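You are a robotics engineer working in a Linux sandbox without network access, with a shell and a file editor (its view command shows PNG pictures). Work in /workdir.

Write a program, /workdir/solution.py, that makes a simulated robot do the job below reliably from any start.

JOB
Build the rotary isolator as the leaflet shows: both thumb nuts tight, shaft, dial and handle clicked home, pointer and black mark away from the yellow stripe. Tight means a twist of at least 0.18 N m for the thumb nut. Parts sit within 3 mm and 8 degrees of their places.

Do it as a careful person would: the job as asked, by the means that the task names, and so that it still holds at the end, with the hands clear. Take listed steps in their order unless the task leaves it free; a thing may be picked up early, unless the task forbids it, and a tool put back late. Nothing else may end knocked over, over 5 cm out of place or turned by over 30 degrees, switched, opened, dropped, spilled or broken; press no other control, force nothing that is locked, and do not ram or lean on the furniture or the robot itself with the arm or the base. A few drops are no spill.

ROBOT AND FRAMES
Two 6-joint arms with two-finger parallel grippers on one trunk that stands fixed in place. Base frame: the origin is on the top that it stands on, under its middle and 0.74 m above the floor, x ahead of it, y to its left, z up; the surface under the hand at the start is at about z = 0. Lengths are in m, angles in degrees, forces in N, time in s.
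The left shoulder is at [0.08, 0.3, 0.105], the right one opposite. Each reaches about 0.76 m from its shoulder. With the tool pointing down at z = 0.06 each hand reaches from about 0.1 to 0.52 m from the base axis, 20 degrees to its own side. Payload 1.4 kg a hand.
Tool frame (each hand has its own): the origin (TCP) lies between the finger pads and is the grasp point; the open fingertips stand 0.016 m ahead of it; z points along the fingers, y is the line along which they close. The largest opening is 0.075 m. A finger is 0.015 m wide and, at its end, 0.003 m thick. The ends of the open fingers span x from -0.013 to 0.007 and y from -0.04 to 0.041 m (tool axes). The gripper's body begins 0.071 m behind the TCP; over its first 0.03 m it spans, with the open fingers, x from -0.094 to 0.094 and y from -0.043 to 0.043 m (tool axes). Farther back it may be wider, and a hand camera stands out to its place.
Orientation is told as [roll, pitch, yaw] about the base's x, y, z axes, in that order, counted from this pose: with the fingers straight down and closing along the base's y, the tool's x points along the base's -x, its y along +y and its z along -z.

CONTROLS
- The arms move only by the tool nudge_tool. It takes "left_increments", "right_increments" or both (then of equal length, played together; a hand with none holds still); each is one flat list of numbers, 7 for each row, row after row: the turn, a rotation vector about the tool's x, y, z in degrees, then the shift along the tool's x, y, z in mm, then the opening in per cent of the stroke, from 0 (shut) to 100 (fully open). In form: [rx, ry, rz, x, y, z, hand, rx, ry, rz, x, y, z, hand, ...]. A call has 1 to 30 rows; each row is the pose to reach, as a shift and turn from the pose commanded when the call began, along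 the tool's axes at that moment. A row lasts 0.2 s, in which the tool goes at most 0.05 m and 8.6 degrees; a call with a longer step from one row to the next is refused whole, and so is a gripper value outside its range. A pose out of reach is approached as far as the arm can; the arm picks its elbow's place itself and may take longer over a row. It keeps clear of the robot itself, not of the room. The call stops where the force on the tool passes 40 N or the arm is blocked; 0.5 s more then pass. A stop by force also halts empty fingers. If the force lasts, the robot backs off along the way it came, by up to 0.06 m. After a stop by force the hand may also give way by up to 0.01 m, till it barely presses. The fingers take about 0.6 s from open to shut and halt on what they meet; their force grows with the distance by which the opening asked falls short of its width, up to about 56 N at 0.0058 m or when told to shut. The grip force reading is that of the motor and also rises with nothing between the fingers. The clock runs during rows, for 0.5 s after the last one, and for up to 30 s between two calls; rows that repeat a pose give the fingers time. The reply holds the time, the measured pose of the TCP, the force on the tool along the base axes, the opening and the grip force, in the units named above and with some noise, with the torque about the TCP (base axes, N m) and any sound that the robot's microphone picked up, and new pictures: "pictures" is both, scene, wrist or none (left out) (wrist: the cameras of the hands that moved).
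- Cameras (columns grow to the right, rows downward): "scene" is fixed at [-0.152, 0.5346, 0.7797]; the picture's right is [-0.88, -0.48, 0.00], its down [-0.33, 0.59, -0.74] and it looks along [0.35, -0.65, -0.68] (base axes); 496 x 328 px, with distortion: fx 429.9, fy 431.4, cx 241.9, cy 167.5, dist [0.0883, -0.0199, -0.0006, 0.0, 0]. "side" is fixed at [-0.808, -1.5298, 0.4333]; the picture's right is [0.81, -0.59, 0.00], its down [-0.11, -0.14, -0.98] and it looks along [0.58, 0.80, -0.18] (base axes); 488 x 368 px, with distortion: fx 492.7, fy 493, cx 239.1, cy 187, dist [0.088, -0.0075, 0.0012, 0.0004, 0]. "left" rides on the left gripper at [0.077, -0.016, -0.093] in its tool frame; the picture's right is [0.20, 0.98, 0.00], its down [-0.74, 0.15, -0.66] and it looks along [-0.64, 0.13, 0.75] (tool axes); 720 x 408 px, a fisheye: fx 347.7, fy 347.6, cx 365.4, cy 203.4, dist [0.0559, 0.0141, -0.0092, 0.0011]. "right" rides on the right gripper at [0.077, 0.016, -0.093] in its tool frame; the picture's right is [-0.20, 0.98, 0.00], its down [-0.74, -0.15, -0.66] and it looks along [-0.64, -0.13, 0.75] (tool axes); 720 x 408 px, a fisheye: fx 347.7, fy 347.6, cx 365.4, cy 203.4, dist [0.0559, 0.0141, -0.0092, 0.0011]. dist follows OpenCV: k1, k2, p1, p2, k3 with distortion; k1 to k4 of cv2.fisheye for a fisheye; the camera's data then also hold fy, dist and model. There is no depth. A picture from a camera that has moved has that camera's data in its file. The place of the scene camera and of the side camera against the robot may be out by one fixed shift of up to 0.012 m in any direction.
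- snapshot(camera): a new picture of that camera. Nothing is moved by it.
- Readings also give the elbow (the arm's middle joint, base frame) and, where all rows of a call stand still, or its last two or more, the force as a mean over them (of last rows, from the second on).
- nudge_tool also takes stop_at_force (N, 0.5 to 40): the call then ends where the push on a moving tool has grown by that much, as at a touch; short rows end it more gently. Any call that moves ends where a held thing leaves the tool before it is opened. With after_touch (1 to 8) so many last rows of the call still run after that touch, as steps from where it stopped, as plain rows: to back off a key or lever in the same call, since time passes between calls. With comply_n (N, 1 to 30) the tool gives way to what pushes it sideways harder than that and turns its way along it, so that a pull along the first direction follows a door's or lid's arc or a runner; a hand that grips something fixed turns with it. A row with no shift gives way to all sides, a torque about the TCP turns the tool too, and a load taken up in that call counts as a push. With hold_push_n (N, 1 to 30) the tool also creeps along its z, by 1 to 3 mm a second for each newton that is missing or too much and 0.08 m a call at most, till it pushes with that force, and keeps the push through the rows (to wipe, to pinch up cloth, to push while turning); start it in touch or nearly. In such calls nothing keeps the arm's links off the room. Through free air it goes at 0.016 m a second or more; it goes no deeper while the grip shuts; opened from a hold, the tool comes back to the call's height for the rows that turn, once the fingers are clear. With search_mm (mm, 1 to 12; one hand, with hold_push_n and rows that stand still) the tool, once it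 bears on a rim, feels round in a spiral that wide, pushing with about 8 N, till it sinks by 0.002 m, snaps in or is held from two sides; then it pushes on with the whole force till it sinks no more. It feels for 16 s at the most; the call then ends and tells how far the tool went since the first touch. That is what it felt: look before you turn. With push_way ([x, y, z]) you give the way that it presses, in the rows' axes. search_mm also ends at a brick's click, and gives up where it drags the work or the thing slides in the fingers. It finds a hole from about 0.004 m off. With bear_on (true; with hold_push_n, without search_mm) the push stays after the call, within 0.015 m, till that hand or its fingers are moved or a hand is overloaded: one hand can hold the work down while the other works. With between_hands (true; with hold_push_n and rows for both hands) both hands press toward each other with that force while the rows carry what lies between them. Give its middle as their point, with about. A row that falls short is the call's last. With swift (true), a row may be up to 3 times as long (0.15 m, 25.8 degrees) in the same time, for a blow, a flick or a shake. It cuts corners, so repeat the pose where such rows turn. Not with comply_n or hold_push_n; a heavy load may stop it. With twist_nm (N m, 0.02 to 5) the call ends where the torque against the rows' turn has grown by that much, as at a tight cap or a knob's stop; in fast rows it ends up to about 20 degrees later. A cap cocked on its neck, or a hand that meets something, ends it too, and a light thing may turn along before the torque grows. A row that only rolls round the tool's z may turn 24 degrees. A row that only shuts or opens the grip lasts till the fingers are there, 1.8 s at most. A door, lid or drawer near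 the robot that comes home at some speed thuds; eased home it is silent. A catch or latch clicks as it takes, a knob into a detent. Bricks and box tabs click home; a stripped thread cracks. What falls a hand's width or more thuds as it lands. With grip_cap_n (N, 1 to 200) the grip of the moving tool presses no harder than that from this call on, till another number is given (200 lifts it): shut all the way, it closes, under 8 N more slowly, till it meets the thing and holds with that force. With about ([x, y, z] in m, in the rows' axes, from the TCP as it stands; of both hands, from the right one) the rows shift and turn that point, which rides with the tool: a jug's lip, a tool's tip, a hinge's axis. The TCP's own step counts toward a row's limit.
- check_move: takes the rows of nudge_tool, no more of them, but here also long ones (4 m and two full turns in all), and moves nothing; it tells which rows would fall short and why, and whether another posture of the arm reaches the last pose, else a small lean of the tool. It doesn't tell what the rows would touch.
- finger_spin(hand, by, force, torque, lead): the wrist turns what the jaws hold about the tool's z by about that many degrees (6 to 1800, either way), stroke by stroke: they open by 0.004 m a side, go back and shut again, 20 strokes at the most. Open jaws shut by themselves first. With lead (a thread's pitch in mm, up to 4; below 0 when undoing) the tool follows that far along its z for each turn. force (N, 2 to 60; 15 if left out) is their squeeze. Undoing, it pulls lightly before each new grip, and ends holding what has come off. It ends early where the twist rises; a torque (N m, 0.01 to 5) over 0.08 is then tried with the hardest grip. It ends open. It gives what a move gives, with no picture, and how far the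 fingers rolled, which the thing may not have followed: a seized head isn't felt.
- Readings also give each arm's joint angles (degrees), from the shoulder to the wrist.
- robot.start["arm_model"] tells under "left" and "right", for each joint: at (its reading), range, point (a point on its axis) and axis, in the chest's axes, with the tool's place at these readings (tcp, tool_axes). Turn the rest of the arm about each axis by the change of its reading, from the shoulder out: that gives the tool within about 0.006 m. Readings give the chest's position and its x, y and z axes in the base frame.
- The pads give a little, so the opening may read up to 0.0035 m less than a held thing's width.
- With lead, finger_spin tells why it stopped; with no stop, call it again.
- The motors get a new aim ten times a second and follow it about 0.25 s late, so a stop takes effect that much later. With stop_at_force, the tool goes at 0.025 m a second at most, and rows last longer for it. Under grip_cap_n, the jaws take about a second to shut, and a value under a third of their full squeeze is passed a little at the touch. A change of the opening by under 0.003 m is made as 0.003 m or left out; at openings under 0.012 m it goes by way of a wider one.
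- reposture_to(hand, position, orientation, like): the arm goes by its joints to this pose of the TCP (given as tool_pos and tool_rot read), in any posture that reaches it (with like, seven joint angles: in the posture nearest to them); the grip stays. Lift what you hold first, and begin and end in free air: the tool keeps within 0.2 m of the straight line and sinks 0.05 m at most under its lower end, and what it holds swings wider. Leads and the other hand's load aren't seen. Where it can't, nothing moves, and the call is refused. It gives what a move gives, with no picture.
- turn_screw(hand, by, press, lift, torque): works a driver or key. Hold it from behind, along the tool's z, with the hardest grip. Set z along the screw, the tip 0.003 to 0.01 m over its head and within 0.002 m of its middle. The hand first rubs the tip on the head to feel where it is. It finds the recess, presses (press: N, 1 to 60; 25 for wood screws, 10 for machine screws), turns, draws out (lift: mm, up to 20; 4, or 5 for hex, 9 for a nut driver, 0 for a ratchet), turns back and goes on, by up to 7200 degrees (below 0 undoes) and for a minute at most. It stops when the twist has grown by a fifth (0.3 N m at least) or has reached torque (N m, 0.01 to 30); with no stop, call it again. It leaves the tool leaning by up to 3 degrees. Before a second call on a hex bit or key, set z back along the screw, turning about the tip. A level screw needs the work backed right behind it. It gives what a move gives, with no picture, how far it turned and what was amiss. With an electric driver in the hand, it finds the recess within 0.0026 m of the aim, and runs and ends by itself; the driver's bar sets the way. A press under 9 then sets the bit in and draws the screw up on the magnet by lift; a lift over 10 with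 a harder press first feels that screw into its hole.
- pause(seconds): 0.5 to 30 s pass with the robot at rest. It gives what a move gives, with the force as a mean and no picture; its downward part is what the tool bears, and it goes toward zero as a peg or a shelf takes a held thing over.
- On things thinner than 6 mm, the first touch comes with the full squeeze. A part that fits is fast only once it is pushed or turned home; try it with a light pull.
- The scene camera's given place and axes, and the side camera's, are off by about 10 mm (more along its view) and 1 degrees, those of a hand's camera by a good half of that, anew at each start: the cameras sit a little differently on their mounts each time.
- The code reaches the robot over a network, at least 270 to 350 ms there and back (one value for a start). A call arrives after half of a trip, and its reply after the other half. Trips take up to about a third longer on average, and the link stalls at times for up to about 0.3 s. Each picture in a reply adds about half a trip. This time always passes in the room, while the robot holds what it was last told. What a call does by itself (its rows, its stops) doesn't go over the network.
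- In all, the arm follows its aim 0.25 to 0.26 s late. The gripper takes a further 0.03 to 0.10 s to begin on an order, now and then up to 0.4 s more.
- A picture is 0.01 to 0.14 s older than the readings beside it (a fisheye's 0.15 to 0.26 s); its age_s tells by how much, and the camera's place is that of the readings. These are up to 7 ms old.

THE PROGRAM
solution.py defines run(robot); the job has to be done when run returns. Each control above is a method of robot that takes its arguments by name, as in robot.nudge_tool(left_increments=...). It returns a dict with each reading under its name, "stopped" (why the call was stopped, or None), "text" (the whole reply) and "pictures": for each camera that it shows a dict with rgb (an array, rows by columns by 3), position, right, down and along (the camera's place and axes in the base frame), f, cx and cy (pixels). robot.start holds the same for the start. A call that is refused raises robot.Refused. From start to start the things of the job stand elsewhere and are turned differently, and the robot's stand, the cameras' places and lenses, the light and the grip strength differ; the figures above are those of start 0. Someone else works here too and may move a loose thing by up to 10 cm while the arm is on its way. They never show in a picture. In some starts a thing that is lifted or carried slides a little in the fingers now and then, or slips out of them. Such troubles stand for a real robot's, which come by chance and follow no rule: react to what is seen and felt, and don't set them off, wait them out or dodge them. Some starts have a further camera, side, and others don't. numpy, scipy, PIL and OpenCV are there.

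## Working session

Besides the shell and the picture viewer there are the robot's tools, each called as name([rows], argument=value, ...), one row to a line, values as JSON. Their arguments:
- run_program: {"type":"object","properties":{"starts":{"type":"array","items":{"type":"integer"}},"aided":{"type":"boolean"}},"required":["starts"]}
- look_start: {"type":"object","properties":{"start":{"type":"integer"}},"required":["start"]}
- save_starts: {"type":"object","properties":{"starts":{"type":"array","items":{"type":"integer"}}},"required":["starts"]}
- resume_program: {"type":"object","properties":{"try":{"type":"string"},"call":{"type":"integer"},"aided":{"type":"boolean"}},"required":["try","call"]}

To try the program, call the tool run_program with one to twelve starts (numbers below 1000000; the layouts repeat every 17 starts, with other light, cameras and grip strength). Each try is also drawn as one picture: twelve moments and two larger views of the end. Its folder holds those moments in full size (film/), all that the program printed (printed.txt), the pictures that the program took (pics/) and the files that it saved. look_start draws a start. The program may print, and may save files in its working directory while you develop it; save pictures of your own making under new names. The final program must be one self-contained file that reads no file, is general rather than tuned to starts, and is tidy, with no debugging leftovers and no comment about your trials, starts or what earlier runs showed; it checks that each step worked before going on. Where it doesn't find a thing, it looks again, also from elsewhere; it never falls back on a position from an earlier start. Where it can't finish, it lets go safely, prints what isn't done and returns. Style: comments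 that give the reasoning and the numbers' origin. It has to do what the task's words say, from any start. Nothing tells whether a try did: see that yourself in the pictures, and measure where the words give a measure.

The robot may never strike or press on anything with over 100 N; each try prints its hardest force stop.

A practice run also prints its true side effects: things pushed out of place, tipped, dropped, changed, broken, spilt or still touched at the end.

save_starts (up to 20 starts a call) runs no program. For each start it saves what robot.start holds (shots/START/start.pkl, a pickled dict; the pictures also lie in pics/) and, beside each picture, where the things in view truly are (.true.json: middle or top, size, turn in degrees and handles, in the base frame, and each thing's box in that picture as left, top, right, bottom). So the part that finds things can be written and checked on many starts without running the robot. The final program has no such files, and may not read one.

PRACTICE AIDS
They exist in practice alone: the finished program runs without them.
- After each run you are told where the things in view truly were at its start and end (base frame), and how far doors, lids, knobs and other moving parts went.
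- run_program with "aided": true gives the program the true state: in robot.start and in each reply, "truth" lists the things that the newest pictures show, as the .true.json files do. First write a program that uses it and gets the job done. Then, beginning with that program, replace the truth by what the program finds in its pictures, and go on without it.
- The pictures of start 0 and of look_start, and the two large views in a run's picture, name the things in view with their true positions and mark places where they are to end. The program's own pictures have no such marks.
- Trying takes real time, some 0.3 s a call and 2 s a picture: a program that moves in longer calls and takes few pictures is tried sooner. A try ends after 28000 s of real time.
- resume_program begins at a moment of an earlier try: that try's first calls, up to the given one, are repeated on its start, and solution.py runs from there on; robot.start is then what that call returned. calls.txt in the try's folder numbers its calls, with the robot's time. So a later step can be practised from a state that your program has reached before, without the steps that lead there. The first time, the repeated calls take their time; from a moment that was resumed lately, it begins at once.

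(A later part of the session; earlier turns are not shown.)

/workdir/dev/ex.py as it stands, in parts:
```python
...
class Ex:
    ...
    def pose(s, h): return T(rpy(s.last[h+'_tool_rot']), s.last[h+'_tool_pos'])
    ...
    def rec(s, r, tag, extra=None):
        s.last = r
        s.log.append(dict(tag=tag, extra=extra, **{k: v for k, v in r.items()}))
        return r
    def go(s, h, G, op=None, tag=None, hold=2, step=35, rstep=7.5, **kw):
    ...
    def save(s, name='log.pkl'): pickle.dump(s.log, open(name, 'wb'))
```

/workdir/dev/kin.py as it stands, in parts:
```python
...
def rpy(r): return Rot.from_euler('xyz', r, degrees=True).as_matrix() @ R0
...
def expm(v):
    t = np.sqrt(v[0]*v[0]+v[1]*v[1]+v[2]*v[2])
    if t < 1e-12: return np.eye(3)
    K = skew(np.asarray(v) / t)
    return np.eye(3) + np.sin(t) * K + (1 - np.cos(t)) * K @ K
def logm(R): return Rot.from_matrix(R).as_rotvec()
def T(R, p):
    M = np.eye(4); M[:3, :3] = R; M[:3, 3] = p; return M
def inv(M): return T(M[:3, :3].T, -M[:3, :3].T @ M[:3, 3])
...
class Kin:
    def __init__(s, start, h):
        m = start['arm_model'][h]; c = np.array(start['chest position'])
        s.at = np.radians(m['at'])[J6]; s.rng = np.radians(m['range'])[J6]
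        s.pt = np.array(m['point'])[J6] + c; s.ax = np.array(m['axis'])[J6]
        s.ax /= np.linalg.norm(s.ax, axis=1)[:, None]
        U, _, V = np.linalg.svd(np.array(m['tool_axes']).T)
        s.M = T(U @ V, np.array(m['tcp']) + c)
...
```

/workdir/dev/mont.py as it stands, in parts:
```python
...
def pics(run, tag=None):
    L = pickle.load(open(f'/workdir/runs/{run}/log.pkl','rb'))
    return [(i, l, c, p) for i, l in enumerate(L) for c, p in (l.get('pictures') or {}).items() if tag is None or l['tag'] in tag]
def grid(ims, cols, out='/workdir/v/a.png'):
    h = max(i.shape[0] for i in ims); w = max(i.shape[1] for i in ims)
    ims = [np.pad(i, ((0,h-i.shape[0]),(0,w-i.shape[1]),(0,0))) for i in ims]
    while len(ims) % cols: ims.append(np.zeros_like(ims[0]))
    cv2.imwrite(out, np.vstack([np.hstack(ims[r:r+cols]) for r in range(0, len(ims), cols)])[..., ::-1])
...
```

View /workdir/v/a.png

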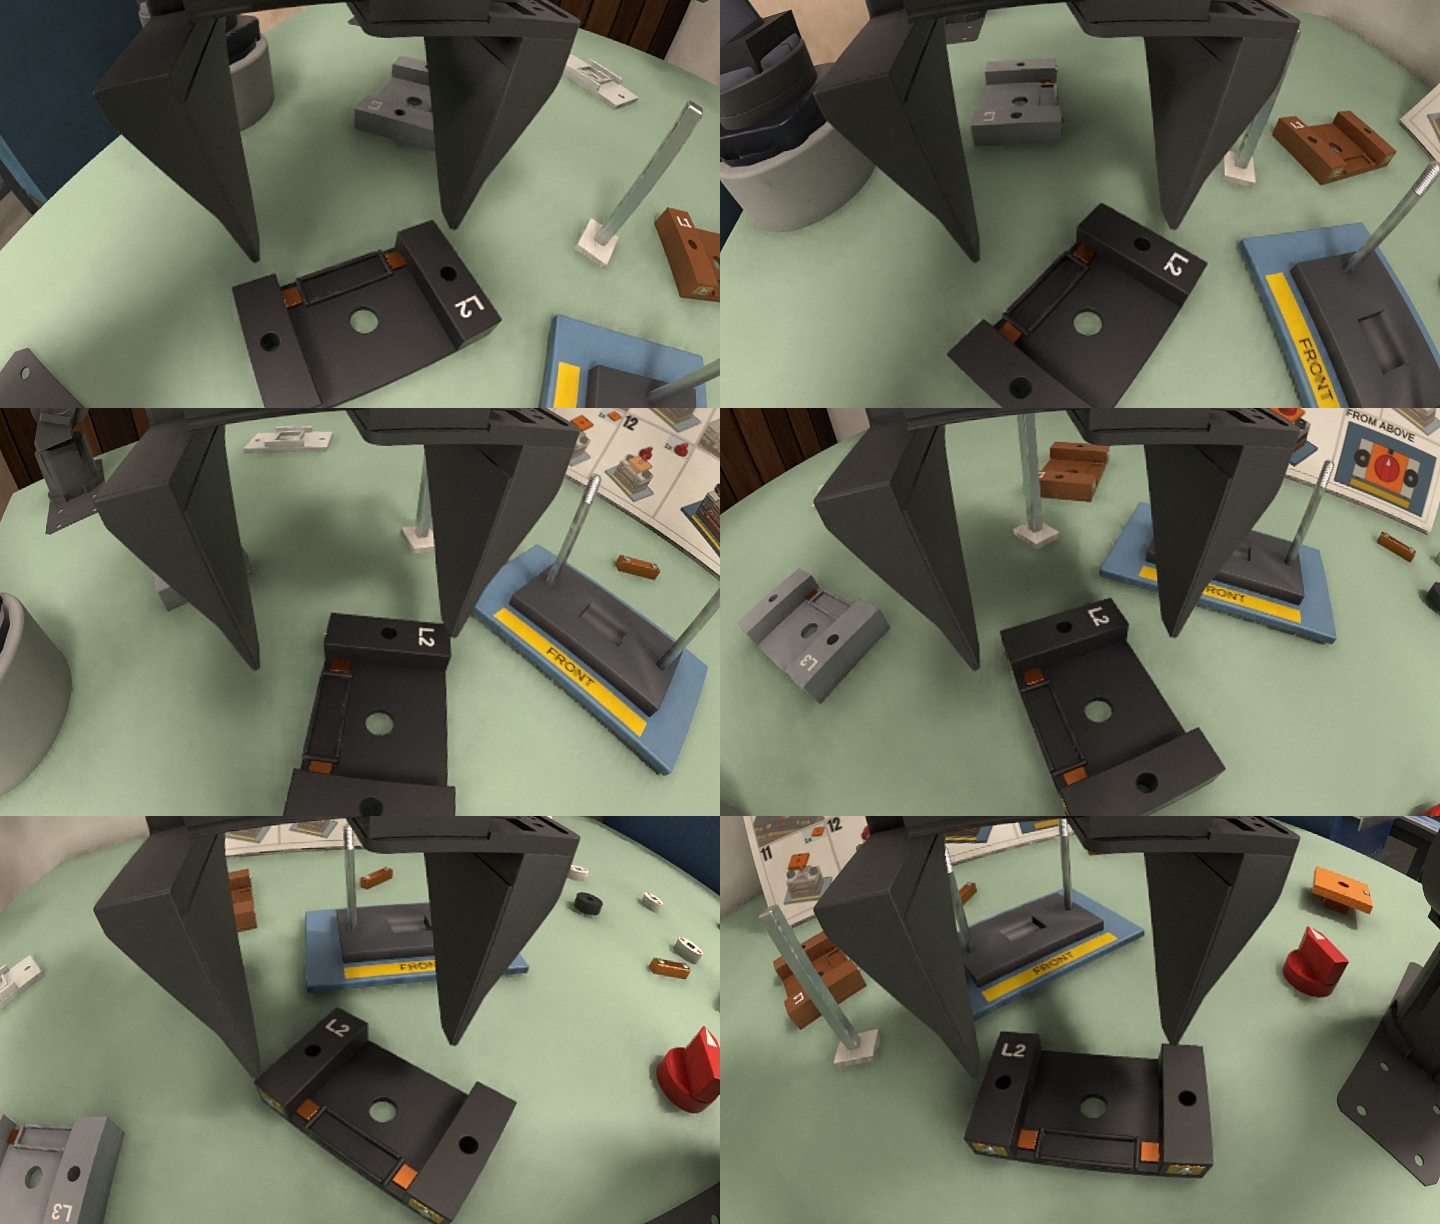

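View /workdir/v/b.png

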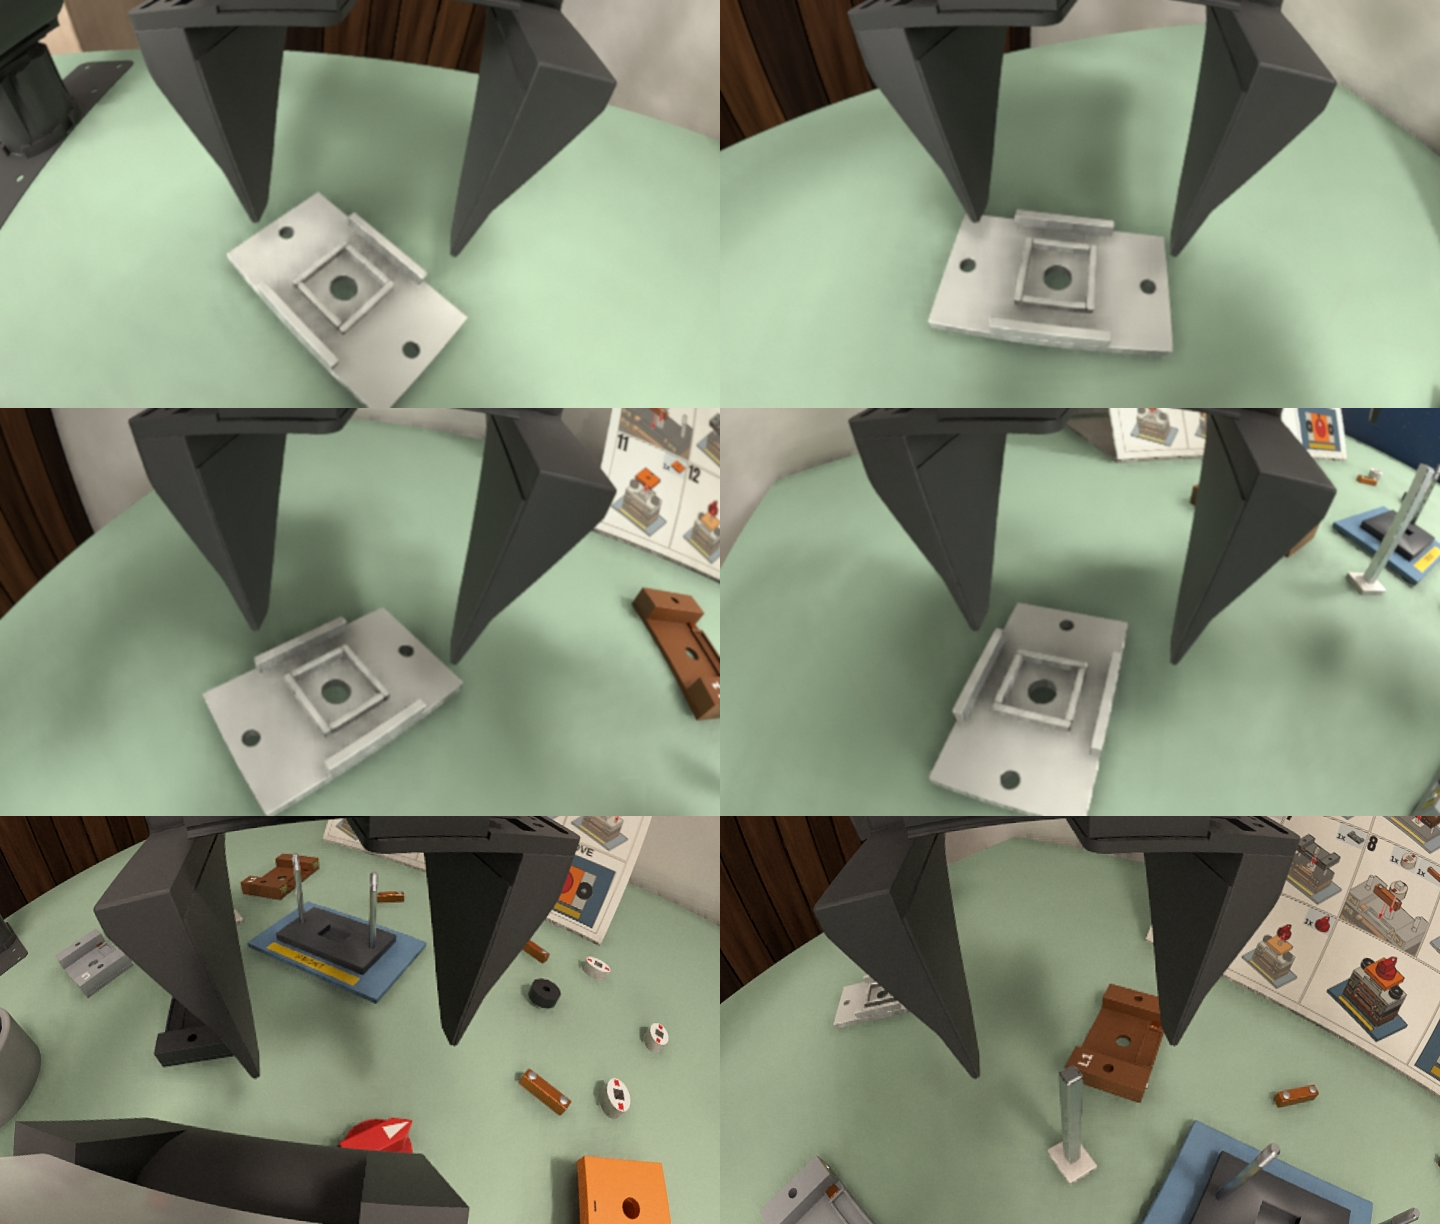

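View /workdir/v/c.png

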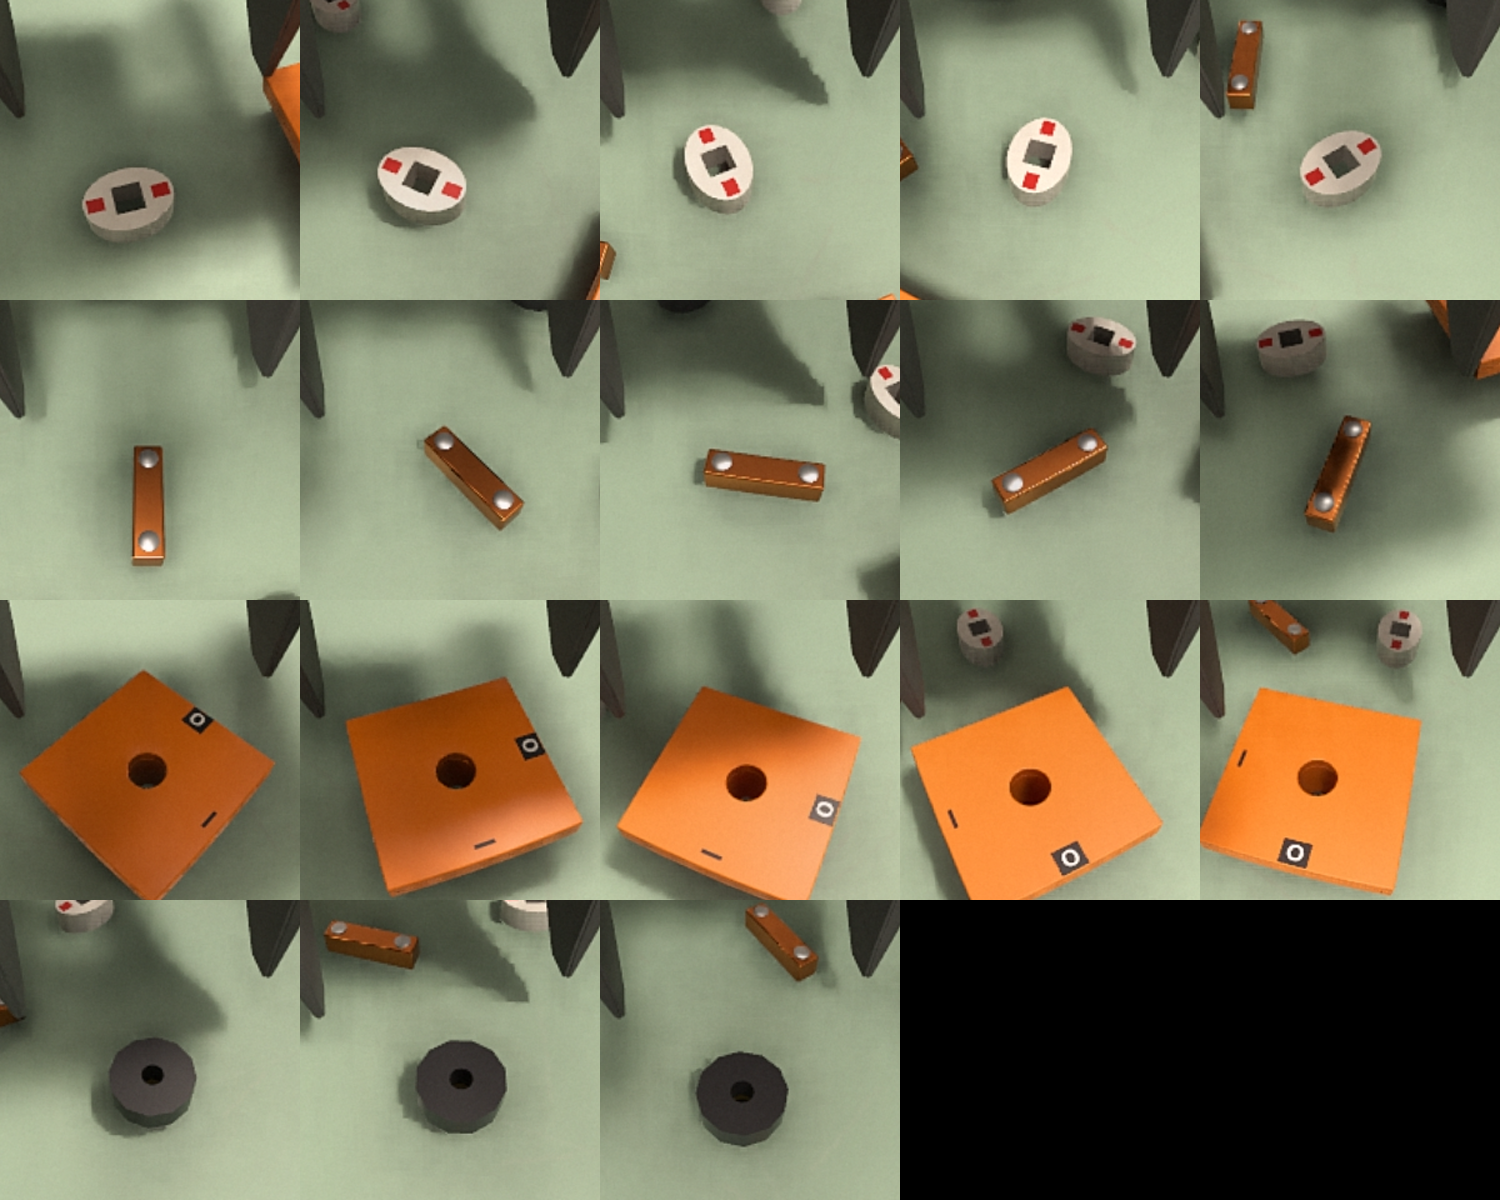

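```bash
cd /workdir/dev; cat > vis.py <<'EOF'
import numpy as np, cv2
from scipy.spatial import cKDTree
from kin import *
MM = 1e-3
def xf(M, P): return P @ M[:3, :3].T + M[:3, 3]
def planar(x, y, yaw, z=0.): return T(expm([0, 0, yaw]), [x, y, z])
def twist(v): return T(expm(v[3:]), v[:3])

def rect(w, d, x=0, y=0): return np.array([[-w, -d], [w, -d], [w, d], [-w, d]]) / 2 + [x, y]
def oval(w, d=None, x=0, y=0, n=24, a0=0):
    a = np.arange(n) * 2 * np.pi / n + a0
    return np.c_[np.cos(a) * w / 2 + x, np.sin(a) * (d or w) / 2 + y]

class Shape:
    def __init__(s, prisms, marks=(), step=2.0):
        s.prisms = prisms; s.marks = marks
        s.solids = []
        P, D, N1, N2, ID = [], [], [], [], []
        s.names = []
        def edge(a, b, n1, n2, name):
            L = np.linalg.norm(b - a); n = max(1, int(round(L / step)))
            if name not in s.names: s.names.append(name)
            for t in (np.arange(n) + .5) / n:
                P.append(a + t * (b - a)); D.append((b - a) / L); N1.append(n1); N2.append(n2); ID.append(s.names.index(name))
        up = np.array([0, 0, 1.])
        for k, (poly, z0, z1, col) in enumerate(prisms):
            poly = np.asarray(poly, float); e = np.roll(poly, -1, 0) - poly
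            nr = np.c_[e[:, 1], -e[:, 0], 0 * e[:, 0]]; nr /= np.linalg.norm(nr, axis=1)[:, None]
            s.solids.append((np.vstack([nr, up, -up]), np.r_[(nr[:, :2] * poly).sum(1), z1, -z0] * MM))
            for i in range(len(poly)):
                a, b = poly[i], poly[(i + 1) % len(poly)]
                sfx = i if len(poly) < 7 else ''
                edge(np.r_[a, z1], np.r_[b, z1], up, nr[i], f'p{k}top{sfx}')
                edge(np.r_[a, z0], np.r_[b, z0], -up, nr[i], f'p{k}bot{sfx}')
                edge(np.r_[a, z0], np.r_[a, z1], nr[i - 1], nr[i], f'p{k}ver{sfx}')
        n_solid = len(P)
        for k, (poly, z, col) in enumerate(marks):
            for i in range(len(poly)):
                edge(np.r_[poly[i], z], np.r_[poly[(i + 1) % len(poly)], z], up, up, f'm{k}_{i if len(poly) < 7 else ""}')
        P, D, N1, N2, ID = map(np.array, (P, D, N1, N2, ID)); P = P * MM
        e = 0.1 * MM
        # drop edges inside the union or lying in a flat face of it
        a, b, c = (s.inside(P + e * v) for v in (N1 - N2, N2 - N1, N1 + N2))
        keep = ~(((a != b) & ~c) | (a & b & c)); keep[n_solid:] = True
        s.P, s.D, s.N1, s.N2, s.ID = P[keep], D[keep], N1[keep], N2[keep], ID[keep]
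        dot = (s.N1 * s.N2).sum(1)
        s.smooth = (dot > 0.8) & (np.abs(s.D[:, 2]) > .5)
    def inside(s, P):
        out = np.zeros(len(P), bool)
        for N, d in s.solids: out |= (P @ N.T < d).all(1)
        return out
    def hides(s, eye, P, grow=-0.1 * MM):
        out = np.zeros(len(P), bool); V = P - eye
        for N, d in s.solids:
            den = V @ N.T; num = d + grow - N @ eye
            with np.errstate(divide='ignore', invalid='ignore'): t = num / den
            t0 = np.where(den < 0, t, 0).max(1); t1 = np.where(den >= 0, t, 1).min(1)
            out |= (t0 < t1) & (t0 < 1)
        return out
    def visible(s, eye):
        V = eye - s.P
        f1, f2 = (V * s.N1).sum(1) > 0, (V * s.N2).sum(1) > 0
        i = np.flatnonzero(np.where(s.smooth, f1 != f2, f1 | f2))
        return i[~s.hides(eye, s.P[i])]

class Pic:
    def __init__(s, p):
        s.rgb = p['rgb']; s.f = np.array([p['f'], p['fy']]); s.c = np.array([p['cx'], p['cy']]); s.k = np.array(p['dist'])
        U, _, V = np.linalg.svd(np.c_[p['right'], p['down'], p['along']])
        s.told = T(U @ V, p['position']); s.fish = p['model'] == 'fisheye'
        s.img = s.rgb.astype(np.float32); s.h, s.w = s.rgb.shape[:2]
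    def project(s, P):
        r = np.hypot(P[..., 0], P[..., 1]) + 1e-12; k = s.k
        if s.fish:
            t = np.minimum(np.arctan2(r, P[..., 2]), 1.5); t2 = t * t
            g = t * (1 + t2 * (k[0] + t2 * (k[1] + t2 * (k[2] + t2 * k[3])))) / r
        else:
            t2 = np.minimum((r / P[..., 2]) ** 2, 1); g = (1 + t2 * (k[0] + t2 * k[1])) / P[..., 2]
        return P[..., :2] * g[..., None] * s.f + s.c
    def rays(s, uv):
        m = (np.asarray(uv, float) - s.c) / s.f; d = np.hypot(m[..., 0], m[..., 1]) + 1e-12; t = d.copy(); k = s.k
        for _ in range(6):
            t2 = t * t
            t = d / (1 + t2 * (k[0] + t2 * (k[1] + (t2 * (k[2] + t2 * k[3]) if s.fish else 0))))
        if not s.fish: t = np.arctan(t)
        return np.concatenate([m * (np.sin(t) / d)[..., None], np.cos(t)[..., None]], -1)
    def within(s, uv, m=3): return (uv[..., 0] > m) & (uv[..., 1] > m) & (uv[..., 0] < s.w - 1 - m) & (uv[..., 1] < s.h - 1 - m)
    def sample(s, uv, img=None):
        uv = uv.astype(np.float32)
        return cv2.remap(s.img if img is None else img, uv[..., 0], uv[..., 1], cv2.INTER_CUBIC, borderMode=cv2.BORDER_REPLICATE)

def edge_points(pic, shape, M, blockers=(), crowd=2.5):
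    """M: shape in camera frame"""
    i = shape.visible(inv(M)[:3, 3]); P = xf(M, shape.P[i])
    for sh, B, g in blockers:
        Bi = inv(B); k = ~sh.hides(Bi[:3, 3], xf(Bi, P), g); i, P = i[k], P[k]
    uv = pic.project(P); t = pic.project(P + 1e-4 * shape.D[i] @ M[:3, :3].T) - uv
    L = np.linalg.norm(t, axis=1); t = t / (L[:, None] + 1e-12)
    k = pic.within(uv) & (L * np.linalg.norm(P, axis=1) / pic.f[0] > 0.2e-4)
    i, P, uv, t = i[k], P[k], uv[k], t[k]
    n = np.c_[t[:, 1], -t[:, 0]]
    if crowd and len(i):
        pr = cKDTree(uv).query_pairs(crowd + 2, output_type='ndarray'); a, b = pr.T
        d = np.abs(((uv[a] - uv[b]) * n[a]).sum(1))
        bad = (np.abs((t[a] * t[b]).sum(1)) > .9) & (d < crowd) & (shape.ID[i[a]] != shape.ID[i[b]]) & (np.linalg.norm(P[a] - P[b], axis=1) > 3e-4) & (d > 0.5)
        k = np.ones(len(i), bool); k[a[bad]] = False; k[b[bad]] = False
        i, P, uv, n = i[k], P[k], uv[k], n[k]
    return i, P, uv, n

def find_edges(pic, uv, n, reach):
    """offset of best edge along n, and its strength"""
    s = np.arange(-reach - 1.5, reach + 1.51, 0.5)
    t = np.c_[-n[:, 1], n[:, 0]]
    g = uv[:, None] + s[None, :, None] * n[:, None]
    prof = sum(pic.sample(g + a * t[:, None]) for a in (-1.5, -.5, .5, 1.5)) / 4
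    grad = np.linalg.norm(prof[:, 3:] + prof[:, 2:-1] - prof[:, 1:-2] - prof[:, :-3], axis=2) / 2
    s = (s[3:] + s[:-3]) / 2
    peak = (grad[:, 1:-1] >= grad[:, 2:]) & (grad[:, 1:-1] > grad[:, :-2])
    sc = peak * np.sqrt(grad[:, 1:-1]) * np.exp(-.5 * (s[1:-1] / (0.6 * reach)) ** 2)
    j = sc.argmax(1) + 1; r = np.arange(len(j))
    a, b, c = grad[r, j - 1], grad[r, j], grad[r, j + 1]
    off = s[j] + 0.25 * (a - c) / np.minimum(a - 2 * b + c, -1e-6)
    ok = sc.max(1) > 0
    return np.where(ok, off, 0), np.where(ok, b, 0)

def jac(pic, P, n):
    uv = pic.project(P); h = 1e-5
    return np.stack([((pic.project(P + h * e) - uv) * n).sum(1) / h for e in np.eye(3)], 1)

def fit(pic, shape, M, blockers=(), reaches=(12, 12, 8, 8, 5, 5, 3, 3, 2, 2), prior=(5e-3,) * 3 + (.05,) * 3):
    M0 = M; x = np.zeros(6); W = np.diag(1 / np.square(prior))
    for reach in reaches:
        i, P, uv, n = edge_points(pic, shape, M, blockers)
        off, g = find_edges(pic, uv, n, reach)
        G = jac(pic, P, n) @ M[:3, :3]
        J = np.c_[G, np.cross(shape.P[i], G)]
        w0 = g * g / (g * g + 64); d = np.zeros(6); sig = max(0.35, reach / 5)
        for _ in range(4):
            r = off - J @ d; w = w0 / (1 + (r / sig) ** 2) / (2 * sig) ** 2
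            d = np.linalg.solve((J.T * w) @ J + W, (J.T * w) @ off - W @ x)
        x = x + d; M = M @ twist(d)
    return M, dict(i=i, uv=uv, n=n, off=off - J @ d, g=g, w=w0, G=G, H=(J.T * w) @ J)

def overlay(pic, items, scale=3, crop=None, flip=True):
    im = cv2.resize(pic.rgb, None, fx=scale, fy=scale, interpolation=cv2.INTER_CUBIC); allp = []
    for shape, M, *bl in items:
        i, P, uv, n = edge_points(pic, shape, M, bl[0] if bl else (), crowd=0); allp.append(uv)
        for p in (uv + .5) * scale - .5: cv2.circle(im, tuple(np.round(p * 16).astype(int)), 14, (0, 255, 255), -1, cv2.LINE_AA, 4)
    if crop is not None:
        u = np.vstack(allp); a = np.maximum((u.min(0) - crop) * scale, 0).astype(int); b = ((u.max(0) + crop) * scale).astype(int)
        im = im[a[1]:b[1], a[0]:b[0]]
    return im[::-1, ::-1].copy() if flip else im

def rectify(pic, M, z, xr, yr, res=8, grid=True):
    xs = np.arange(xr[0] * res, xr[1] * res + 1) / res; ys = np.arange(yr[1] * res, yr[0] * res - 1, -1) / res
    X, Y = np.meshgrid(xs, ys); P = xf(M, np.stack([X, Y, 0 * X + z], -1) * MM)
    im = np.clip(pic.sample(pic.project(P)), 0, 255).astype(np.uint8)
    if grid:
        for x in range(int(np.ceil(xr[0] / 5)) * 5, xr[1], 5):
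            for y in range(int(np.ceil(yr[0] / 5)) * 5, yr[1], 5):
                cv2.circle(im, (int((x - xr[0]) * res), int((yr[1] - y) * res)), 2 if x % 10 == 0 and y % 10 == 0 else 1, (0, 255, 255), -1)
    return im
EOF
cat > m0.py <<'EOF'
from vis import *
def base(hp=6, hb=14, bw=94, bd=56, sx=37, sy=0, sd=5.5, pw=27, pd=21, yw=94, yd=12, yy=-37, td=6.5):
    return Shape([(rect(140, 90), 0, hp, 'blue'), (rect(bw, bd), hp, hb, 'dark'),
        (oval(sd, x=-sx, y=sy, n=16), hb, 83, 'steel'), (oval(sd, x=sx, y=sy, n=16), hb, 83, 'steel')],
        [(rect(pw, pd), hb, 'dark'), (rect(yw, yd, 0, yy), hp, 'yellow')])
EOF
python3 - <<'EOF'
from m0 import *; from mont import *
P=pics('003_start9',['base']); B=planar(.295,-.15,-np.pi/2); sh=base()
ims=[]
for _,l,c,p in P[:4]:
    pic=Pic(p); M=inv(pic.told)@B
    ims.append(overlay(pic,[(sh,M)],1))
grid(ims,2)
EOF
```

```text
(no output)
```

View /workdir/v/a.png

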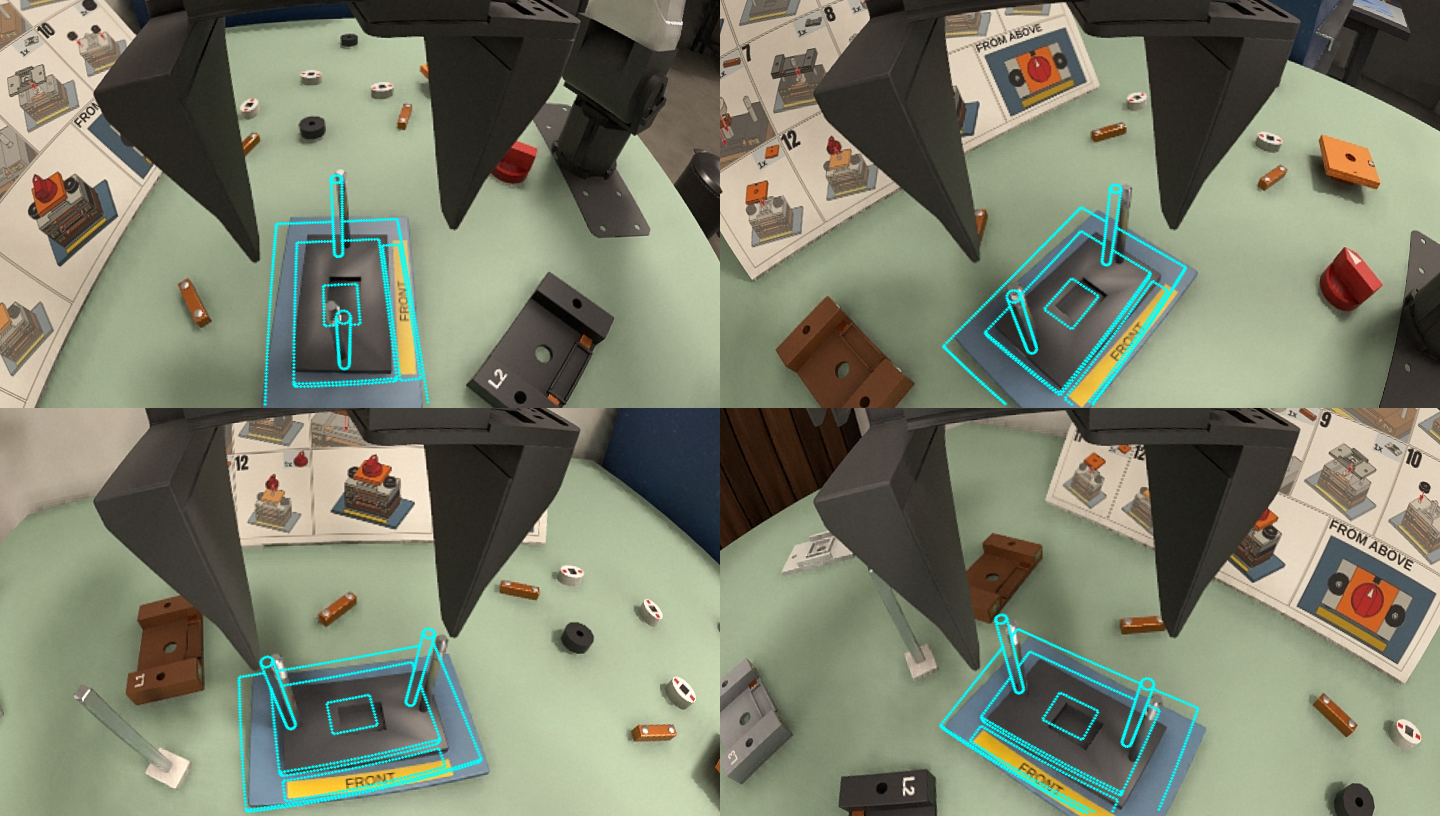

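```bash
cd /workdir/dev; cat > dimfit.py <<'EOF'
from vis import *
import inspect
def coarse(pic, shape, M, r=24, blockers=()):
    g = cv2.GaussianBlur(pic.img, (0, 0), 1.5)
    gx, gy = cv2.Sobel(g, -1, 1, 0) / 8, cv2.Sobel(g, -1, 0, 1) / 8
    best = (-1,)
    for yaw in np.radians([-4,-2,0,2,4]):
        M1 = M @ planar(0,0,yaw)
        i, P, uv, n = edge_points(pic, shape, M1, blockers, crowd=0)
        S = np.stack(np.meshgrid(*[np.arange(-r, r + 1, 2)] * 2), -1).reshape(-1, 2)
        U = uv[None] + S[:, None]
        v = np.linalg.norm(pic.sample(U, gx) * n[None, :, :1] + pic.sample(U, gy) * n[None, :, 1:], axis=2)
        sc = (np.minimum(v, 15)).mean(1); j = sc.argmax()
        if sc[j] > best[0]: best = (sc[j], M1, S[j], uv.mean(0))
    _, M1, sft, c = best
    a, b = pic.rays(c), pic.rays(c + sft)
    return T(expm(np.cross(a, b)), [0, 0, 0]) @ M1
def dimfit(fn, views, free, par=None, reaches=(5, 5, 3, 3, 2, 2, 2), sp=3.0, verbose=True, prior=(5e-3,) * 3 + (.05,) * 3):
    par = {**{k: v.default for k, v in inspect.signature(fn).parameters.items()}, **(par or {})}
    Ms = [v[1] for v in views]; K = len(free); p0 = np.array([par[k] for k in free], float)
    for reach in reaches:
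        sh = fn(**par); dP = []
        for k in free:
            for h in (1e-4, -1e-4):
                s2 = fn(**{**par, k: par[k] + h})
                if len(s2.P) == len(sh.P): break
            dP.append((s2.P - sh.P) / h)
        dP = np.array(dP).reshape(K, len(sh.P), 3); Js, offs, w0s, ids = [], [], [], []
        for v, (view, M) in enumerate(zip(views, Ms)):
            pic = view[0]
            i, P, uv, n = edge_points(pic, sh, M, view[2] if len(view) > 2 else ())
            off, g = find_edges(pic, uv, n, reach); G = jac(pic, P, n) @ M[:3, :3]
            J = np.zeros((len(i), K + 6 * len(views)))
            J[:, :K] = np.einsum('kij,ij->ik', dP[:, i], G); J[:, K + 6 * v:K + 6 * v + 6] = np.c_[G, np.cross(sh.P[i], G)]
            Js.append(J); offs.append(off); w0s.append(g * g / (g * g + 64)); ids.append(sh.ID[i])
        J, off, w0, ids = np.vstack(Js), np.concatenate(offs), np.concatenate(w0s), np.concatenate(ids)
        W = np.diag(np.r_[np.full(K, 1 / sp ** 2), np.tile(1 / np.square(prior), len(views))]); d = np.zeros(J.shape[1]); sig = max(.35, reach / 5)
        x = np.r_[np.array([par[k] for k in free]) - p0, np.zeros(6 * len(views))]
        for _ in range(5):
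            r = off - J @ d; w = w0 / (1 + (r / sig) ** 2) / (2 * sig) ** 2; H = (J.T * w) @ J + W
            d = np.linalg.solve(H, (J.T * w) @ off - W @ x)
        for j, k in enumerate(free): par[k] = par[k] + d[j]
        Ms = [M @ twist(d[K + 6 * v:K + 6 * v + 6]) for v, M in enumerate(Ms)]
    sd = np.sqrt(np.diag(np.linalg.inv(H)))
    print(' '.join(f'{k}={par[k]:.2f}({sd[j]:.2f})' for j, k in enumerate(free)), 'mad', np.median(np.abs(r[w0 > .5])).round(3))
    if verbose:
        print('; '.join(f'{nm} {((ids == j) & (w0 > .5)).sum()}/{(ids == j).sum()} {np.median(np.abs(r[(ids == j) & (w0 > .5)])):.2f}' for j, nm in enumerate(sh.names) if ((ids == j) & (w0 > .5)).sum() > 5))
    return par, Ms
EOF
python3 - <<'EOF'
from m0 import *; from mont import *; from dimfit import *
import pickle
P=pics('003_start9',['base']); B=planar(.295,-.15,-np.pi/2); sh=base()
V=[]
for _,l,c,p in P:
    pic=Pic(p); M=coarse(pic,sh,inv(pic.told)@B); M,_=fit(pic,sh,M,reaches=(8,8,5,5)); V.append((pic,M))
par,Ms=dimfit(base,V,'hp hb bw bd sx sy sd pw pd yw yd yy'.split(),reaches=(8,5,5,5,3,3,2,2))
pickle.dump(Ms,open('baseM.pkl','wb'))
grid([overlay(v[0],[(base(**par),M)],2,crop=8) for v,M in zip(V,Ms)],3)
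for v,M in zip(V,Ms):
    C=B@inv(M); print(np.round((C[:3,3]-v[0].told[:3,3])*1000,1), np.degrees(logm(C[:3,:3]@v[0].told[:3,:3].T)).round(2))
EOF
```

```text
hp=7.01(0.17) hb=14.82(0.15) bw=94.42(0.11) bd=56.09(0.06) sx=38.33(0.05) sy=-0.04(0.06) sd=5.36(0.04) pw=26.68(0.12) pd=20.42(0.12) yw=95.11(0.17) yd=10.29(0.05) yy=-37.27(0.04) mad 0.211
p0top0 258/260 0.31; p0bot0 70/70 0.29; p0top1 158/159 0.23; p0ver1 6/6 0.20; p0top2 382/387 0.16; p0top3 198/199 0.22; p1top0 275/275 0.19; p1bot0 139/139 0.28; p1ver0 15/15 0.47; p1top1 101/101 0.19; p1bot1 28/28 0.26; p1ver1 13/13 0.23; p1top2 269/271 0.16; p1ver2 8/8 0.33; p1top3 115/123 0.18; p1bot3 28/28 0.28; p2top 70/85 0.60; p2bot 24/41 0.19; p2ver 342/384 0.41; p3top 78/86 0.66; p3bot 40/41 0.24; p3ver 367/388 0.35; m0_0 71/77 0.26; m0_1 58/58 0.20; m0_2 71/72 0.55; m0_3 49/56 0.18; m1_0 272/272 0.12; m1_1 20/20 0.13; m1_2 282/282 0.10; m1_3 29/29 0.11
[-17.3   8.7   1.3] [-0.66 -3.16  5.22]
[-14.   -0.5  -0. ] [ 0.3  -3.19  4.76]
[-7.7 -5.3 -1.7] [ 0.98 -2.78  4.72]
[-2.1 -3.9 -3.8] [ 1.13 -2.88  4.68]
[ 4.2  1.9 -0.6] [ 0.91 -1.88  4.68]
[4.4 5.2 0.3] [ 1.34 -1.69  4.7 ]
```

View /workdir/v/a.png

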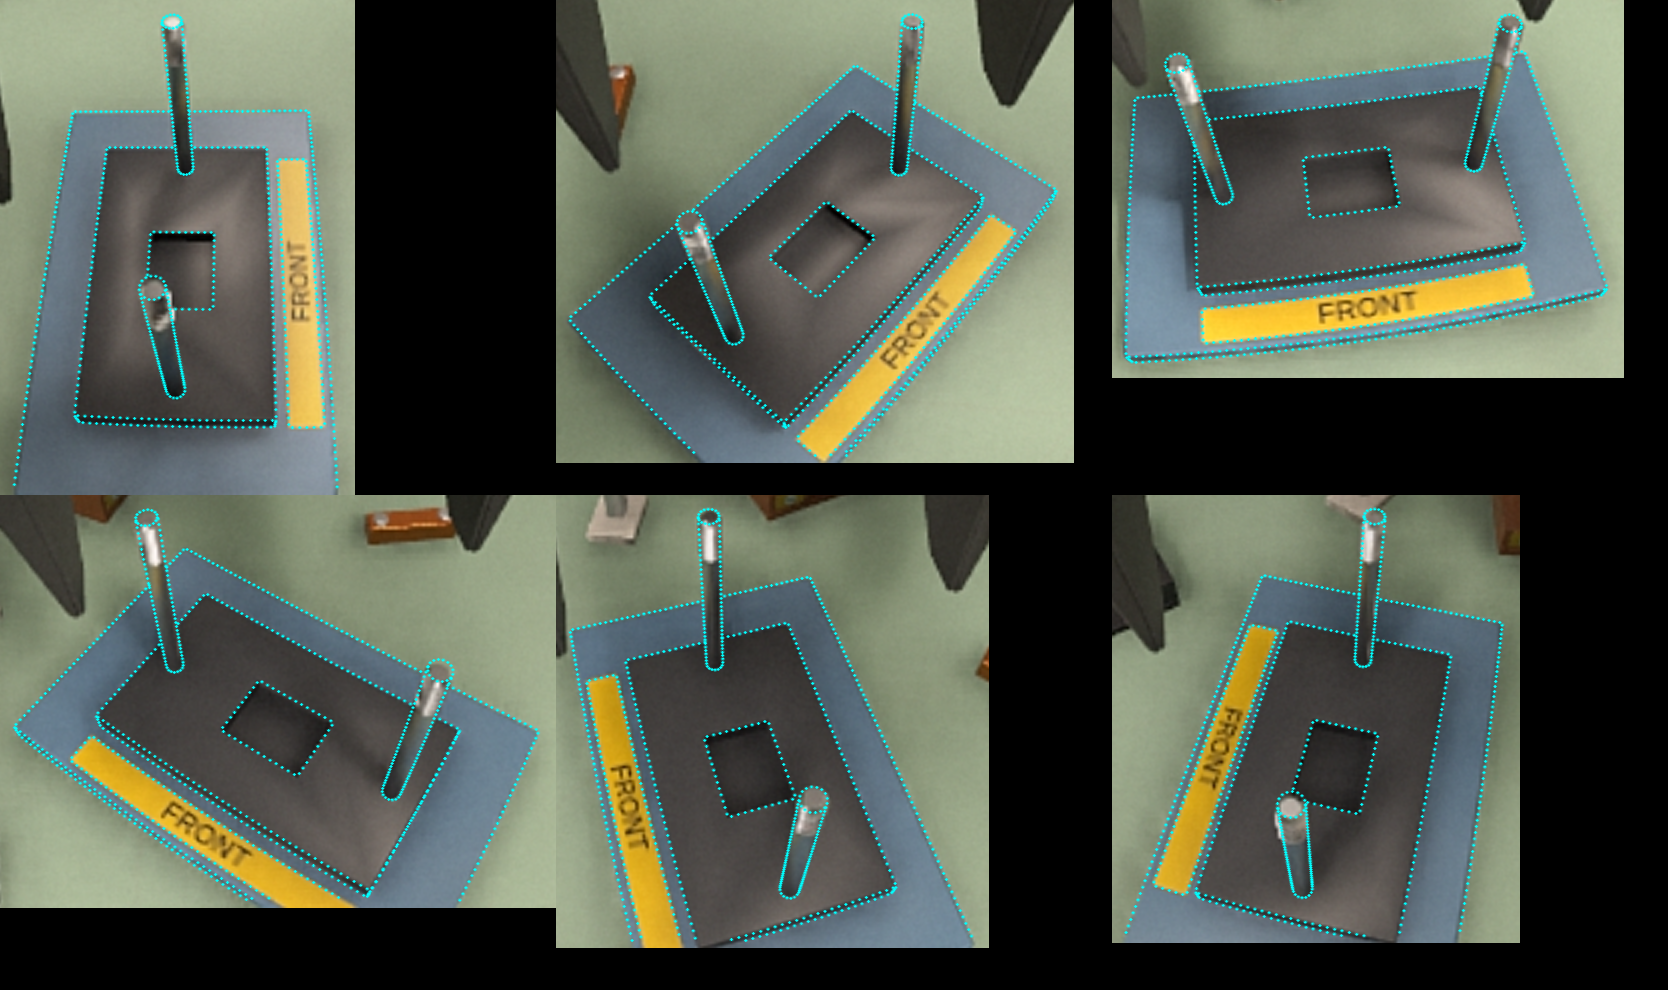

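```bash
cd /workdir/dev; python3 - <<'EOF'
import cv2, numpy as np
for i in range(17):
    out=[]
    for c in ('left','right'):
        im=cv2.imread(f'/workdir/shots/{i}/pics/000_{c}.png').astype(np.float32).mean(2)
        g=lambda a: np.hypot(cv2.Sobel(a,-1,1,0),cv2.Sobel(a,-1,0,1))
        a=g(im); b=g(cv2.GaussianBlur(im,(0,0),2)); m=b>np.percentile(b,99)
        out.append('%s sharp %.2f mean %3.0f noise %.1f'%(c,np.percentile(a[m],80)/np.percentile(b[m],80),im.mean(),np.median(np.abs(cv2.Laplacian(im,-1)))/3))
    print(i,out)
EOF
cd /workdir; cat > solution.py <<'EOF'
import sys; sys.path.insert(0, '/workdir/dev')
from ex import *
def run(robot):
    e = Ex(robot)
    def views(h, name, c, zc, specs, zs=0.125):
        for yw, pitch, lift, back in specs:
            R = rpy([0, 0, yw]) @ expm([0, np.radians(pitch), 0])
            x = rpy([0, 0, yw])[:, 0]
            p = np.array([c[0], c[1], zc + lift]) - x * back
            up = e.pose(h)
            far = np.linalg.norm(up[:2,3]-p[:2]) > 0.07
            if far:
                up[2, 3] = max(zs, up[2,3])
                if e.ok(h, up): e.go(h, up, tag='up', hold=0)
                G = T(R, [p[0], p[1], max(zs, p[2])])
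                if not e.ok(h, G): print('skip', name, yw); continue
                e.go(h, G, tag='over', hold=0)
            G = T(R, p)
            if not e.ok(h, G): print('skip', name, yw); continue
            e.go(h, G, tag=name, pictures='wrist', hold=3)
    # fingers over the bare table
    for h, y in (('right', -0.5), ('left', 0.45)):
        G = T(rpy([0, 0, -60 if h == 'right' else 40]), [0.22, y, 0.07])
        e.go(h, T(G[:3,:3], [0.22, y, 0.13]), hold=0)
        e.go(h, G)
        for op in (100, 75, 50, 25, 0):
            r = robot.nudge_tool(**{h + '_increments': [0, 0, 0, 0, 0, 0, op] * 5}, pictures='wrist'); e.rec(r, 'fing_' + h); print(r[h + '_width'], r[h + '_grip_force'])
        e.go(h, T(G[:3,:3], [0.22, y, 0.13]), op=100)
    views('right', 'handle', (0.41, -0.45), 0.029, [(y, 0, 0.025, 0.022) for y in (-110, -70, -30, 10, 50)] + [(y, -32, 0.025, 0.0) for y in (10, -30, -70)])
    views('right', 'dial', (0.29, -0.32), 0.024, [(y, -36, 0.025, 0.0) for y in (-67, -25, 23)])
    views('right', 'nut', (0.41, -0.26), 0.013, [(y, -32, 0.025, 0.0) for y in (-20,)])
    views('right', 'cam', (0.41, -0.19), 0.011, [(y, -32, 0.025, 0.0) for y in (-10,)])
    views('right', 'shaft', (0.22, -0.04), 0.094, [(y, p, 0.025, b) for y, p, b in ((20, 0, 0.02), (57, 0, 0.02), (100, 0, 0.02), (57, -30, 0.), (100, -30, 0.))])
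    views('right', 'stud', (0.295, -0.188), 0.083, [(y, p, 0.025, b) for y, p, b in ((0, -35, 0.0), (60, -35, 0.0))])
    views('right', 'plate', (0.15, -0.10), 0.013, [(y, p, 0.027, b) for y, p, b in ((77, 0, 0.015), (30, 0, 0.015), (120, 0, 0.015), (77, -25, 0.01))])
    e.go('right', T(rpy([0, 0, 60]), [0.2, -0.2, 0.13]))
    e.go('right', T(rpy([0, 0, 0]), [0.3, -0.35, 0.13]))
    views('left', 'brown', (0.22, 0.07), 0.016, [(y, p, 0.027, b) for y, p, b in ((-137, 0, 0.015), (-100, 0, 0.015), (-47, 0, 0.015), (0, 0, 0.015), (-47, -28, 0.01))])
    # the right gripper as the left camera sees it
    e.go('left', T(rpy([0, 0, -45]), [0.28, 0.18, 0.13]))
    e.go('left', T(rpy([0, 0, -60]) @ expm([0, np.radians(-48), 0]), [0.36, 0.06, 0.2]))
    for yw in (0, 45, 90, -45, -90):
        e.go('right', T(rpy([0, 0, yw]), [0.36, -0.17, 0.125]))
        r = robot.snapshot(camera='left'); print(r['text']); r = {**e.last, **r}; e.rec(r, 'gripper')
    e.save()
EOF
```

```text
0 ['left sharp 1.84 mean 110 noise 0.6', 'right sharp 2.24 mean  99 noise 0.6']
1 ['left sharp 2.25 mean 105 noise 1.6', 'right sharp 2.46 mean 126 noise 1.2']
2 ['left sharp 2.30 mean 111 noise 0.9', 'right sharp 2.48 mean 122 noise 1.8']
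3 ['left sharp 1.73 mean 116 noise 1.1', 'right sharp 2.05 mean 115 noise 1.1']
4 ['left sharp 2.43 mean 106 noise 1.0', 'right sharp 2.18 mean 120 noise 1.1']
5 ['left sharp 2.44 mean 115 noise 1.2', 'right sharp 2.29 mean 132 noise 1.1']
6 ['left sharp 2.16 mean 108 noise 0.9', 'right sharp 2.37 mean 113 noise 1.3']
7 ['left sharp 1.98 mean  90 noise 1.7', 'right sharp 2.08 mean 141 noise 1.2']
8 ['left sharp 1.93 mean 126 noise 1.0', 'right sharp 2.46 mean 126 noise 0.7']
9 ['left sharp 1.78 mean 129 noise 0.4', 'right sharp 2.41 mean 115 noise 1.0']
10 ['left sharp 2.16 mean 116 noise 1.4', 'right sharp 2.09 mean 115 noise 1.7']
11 ['left sharp 2.05 mean 132 noise 0.7', 'right sharp 2.53 mean 118 noise 1.2']
12 ['left sharp 2.77 mean 105 noise 1.4', 'right sharp 2.34 mean 154 noise 1.4']
13 ['left sharp 1.77 mean 120 noise 1.1', 'right sharp 1.92 mean 150 noise 0.9']
14 ['left sharp 2.20 mean 143 noise 1.0', 'right sharp 2.39 mean 138 noise 1.1']
15 ['left sharp 2.49 mean 117 noise 1.6', 'right sharp 2.56 mean 107 noise 1.2']
16 ['left sharp 1.97 mean 113 noise 0.8', 'right sharp 2.39 mean 142 noise 0.9']
```

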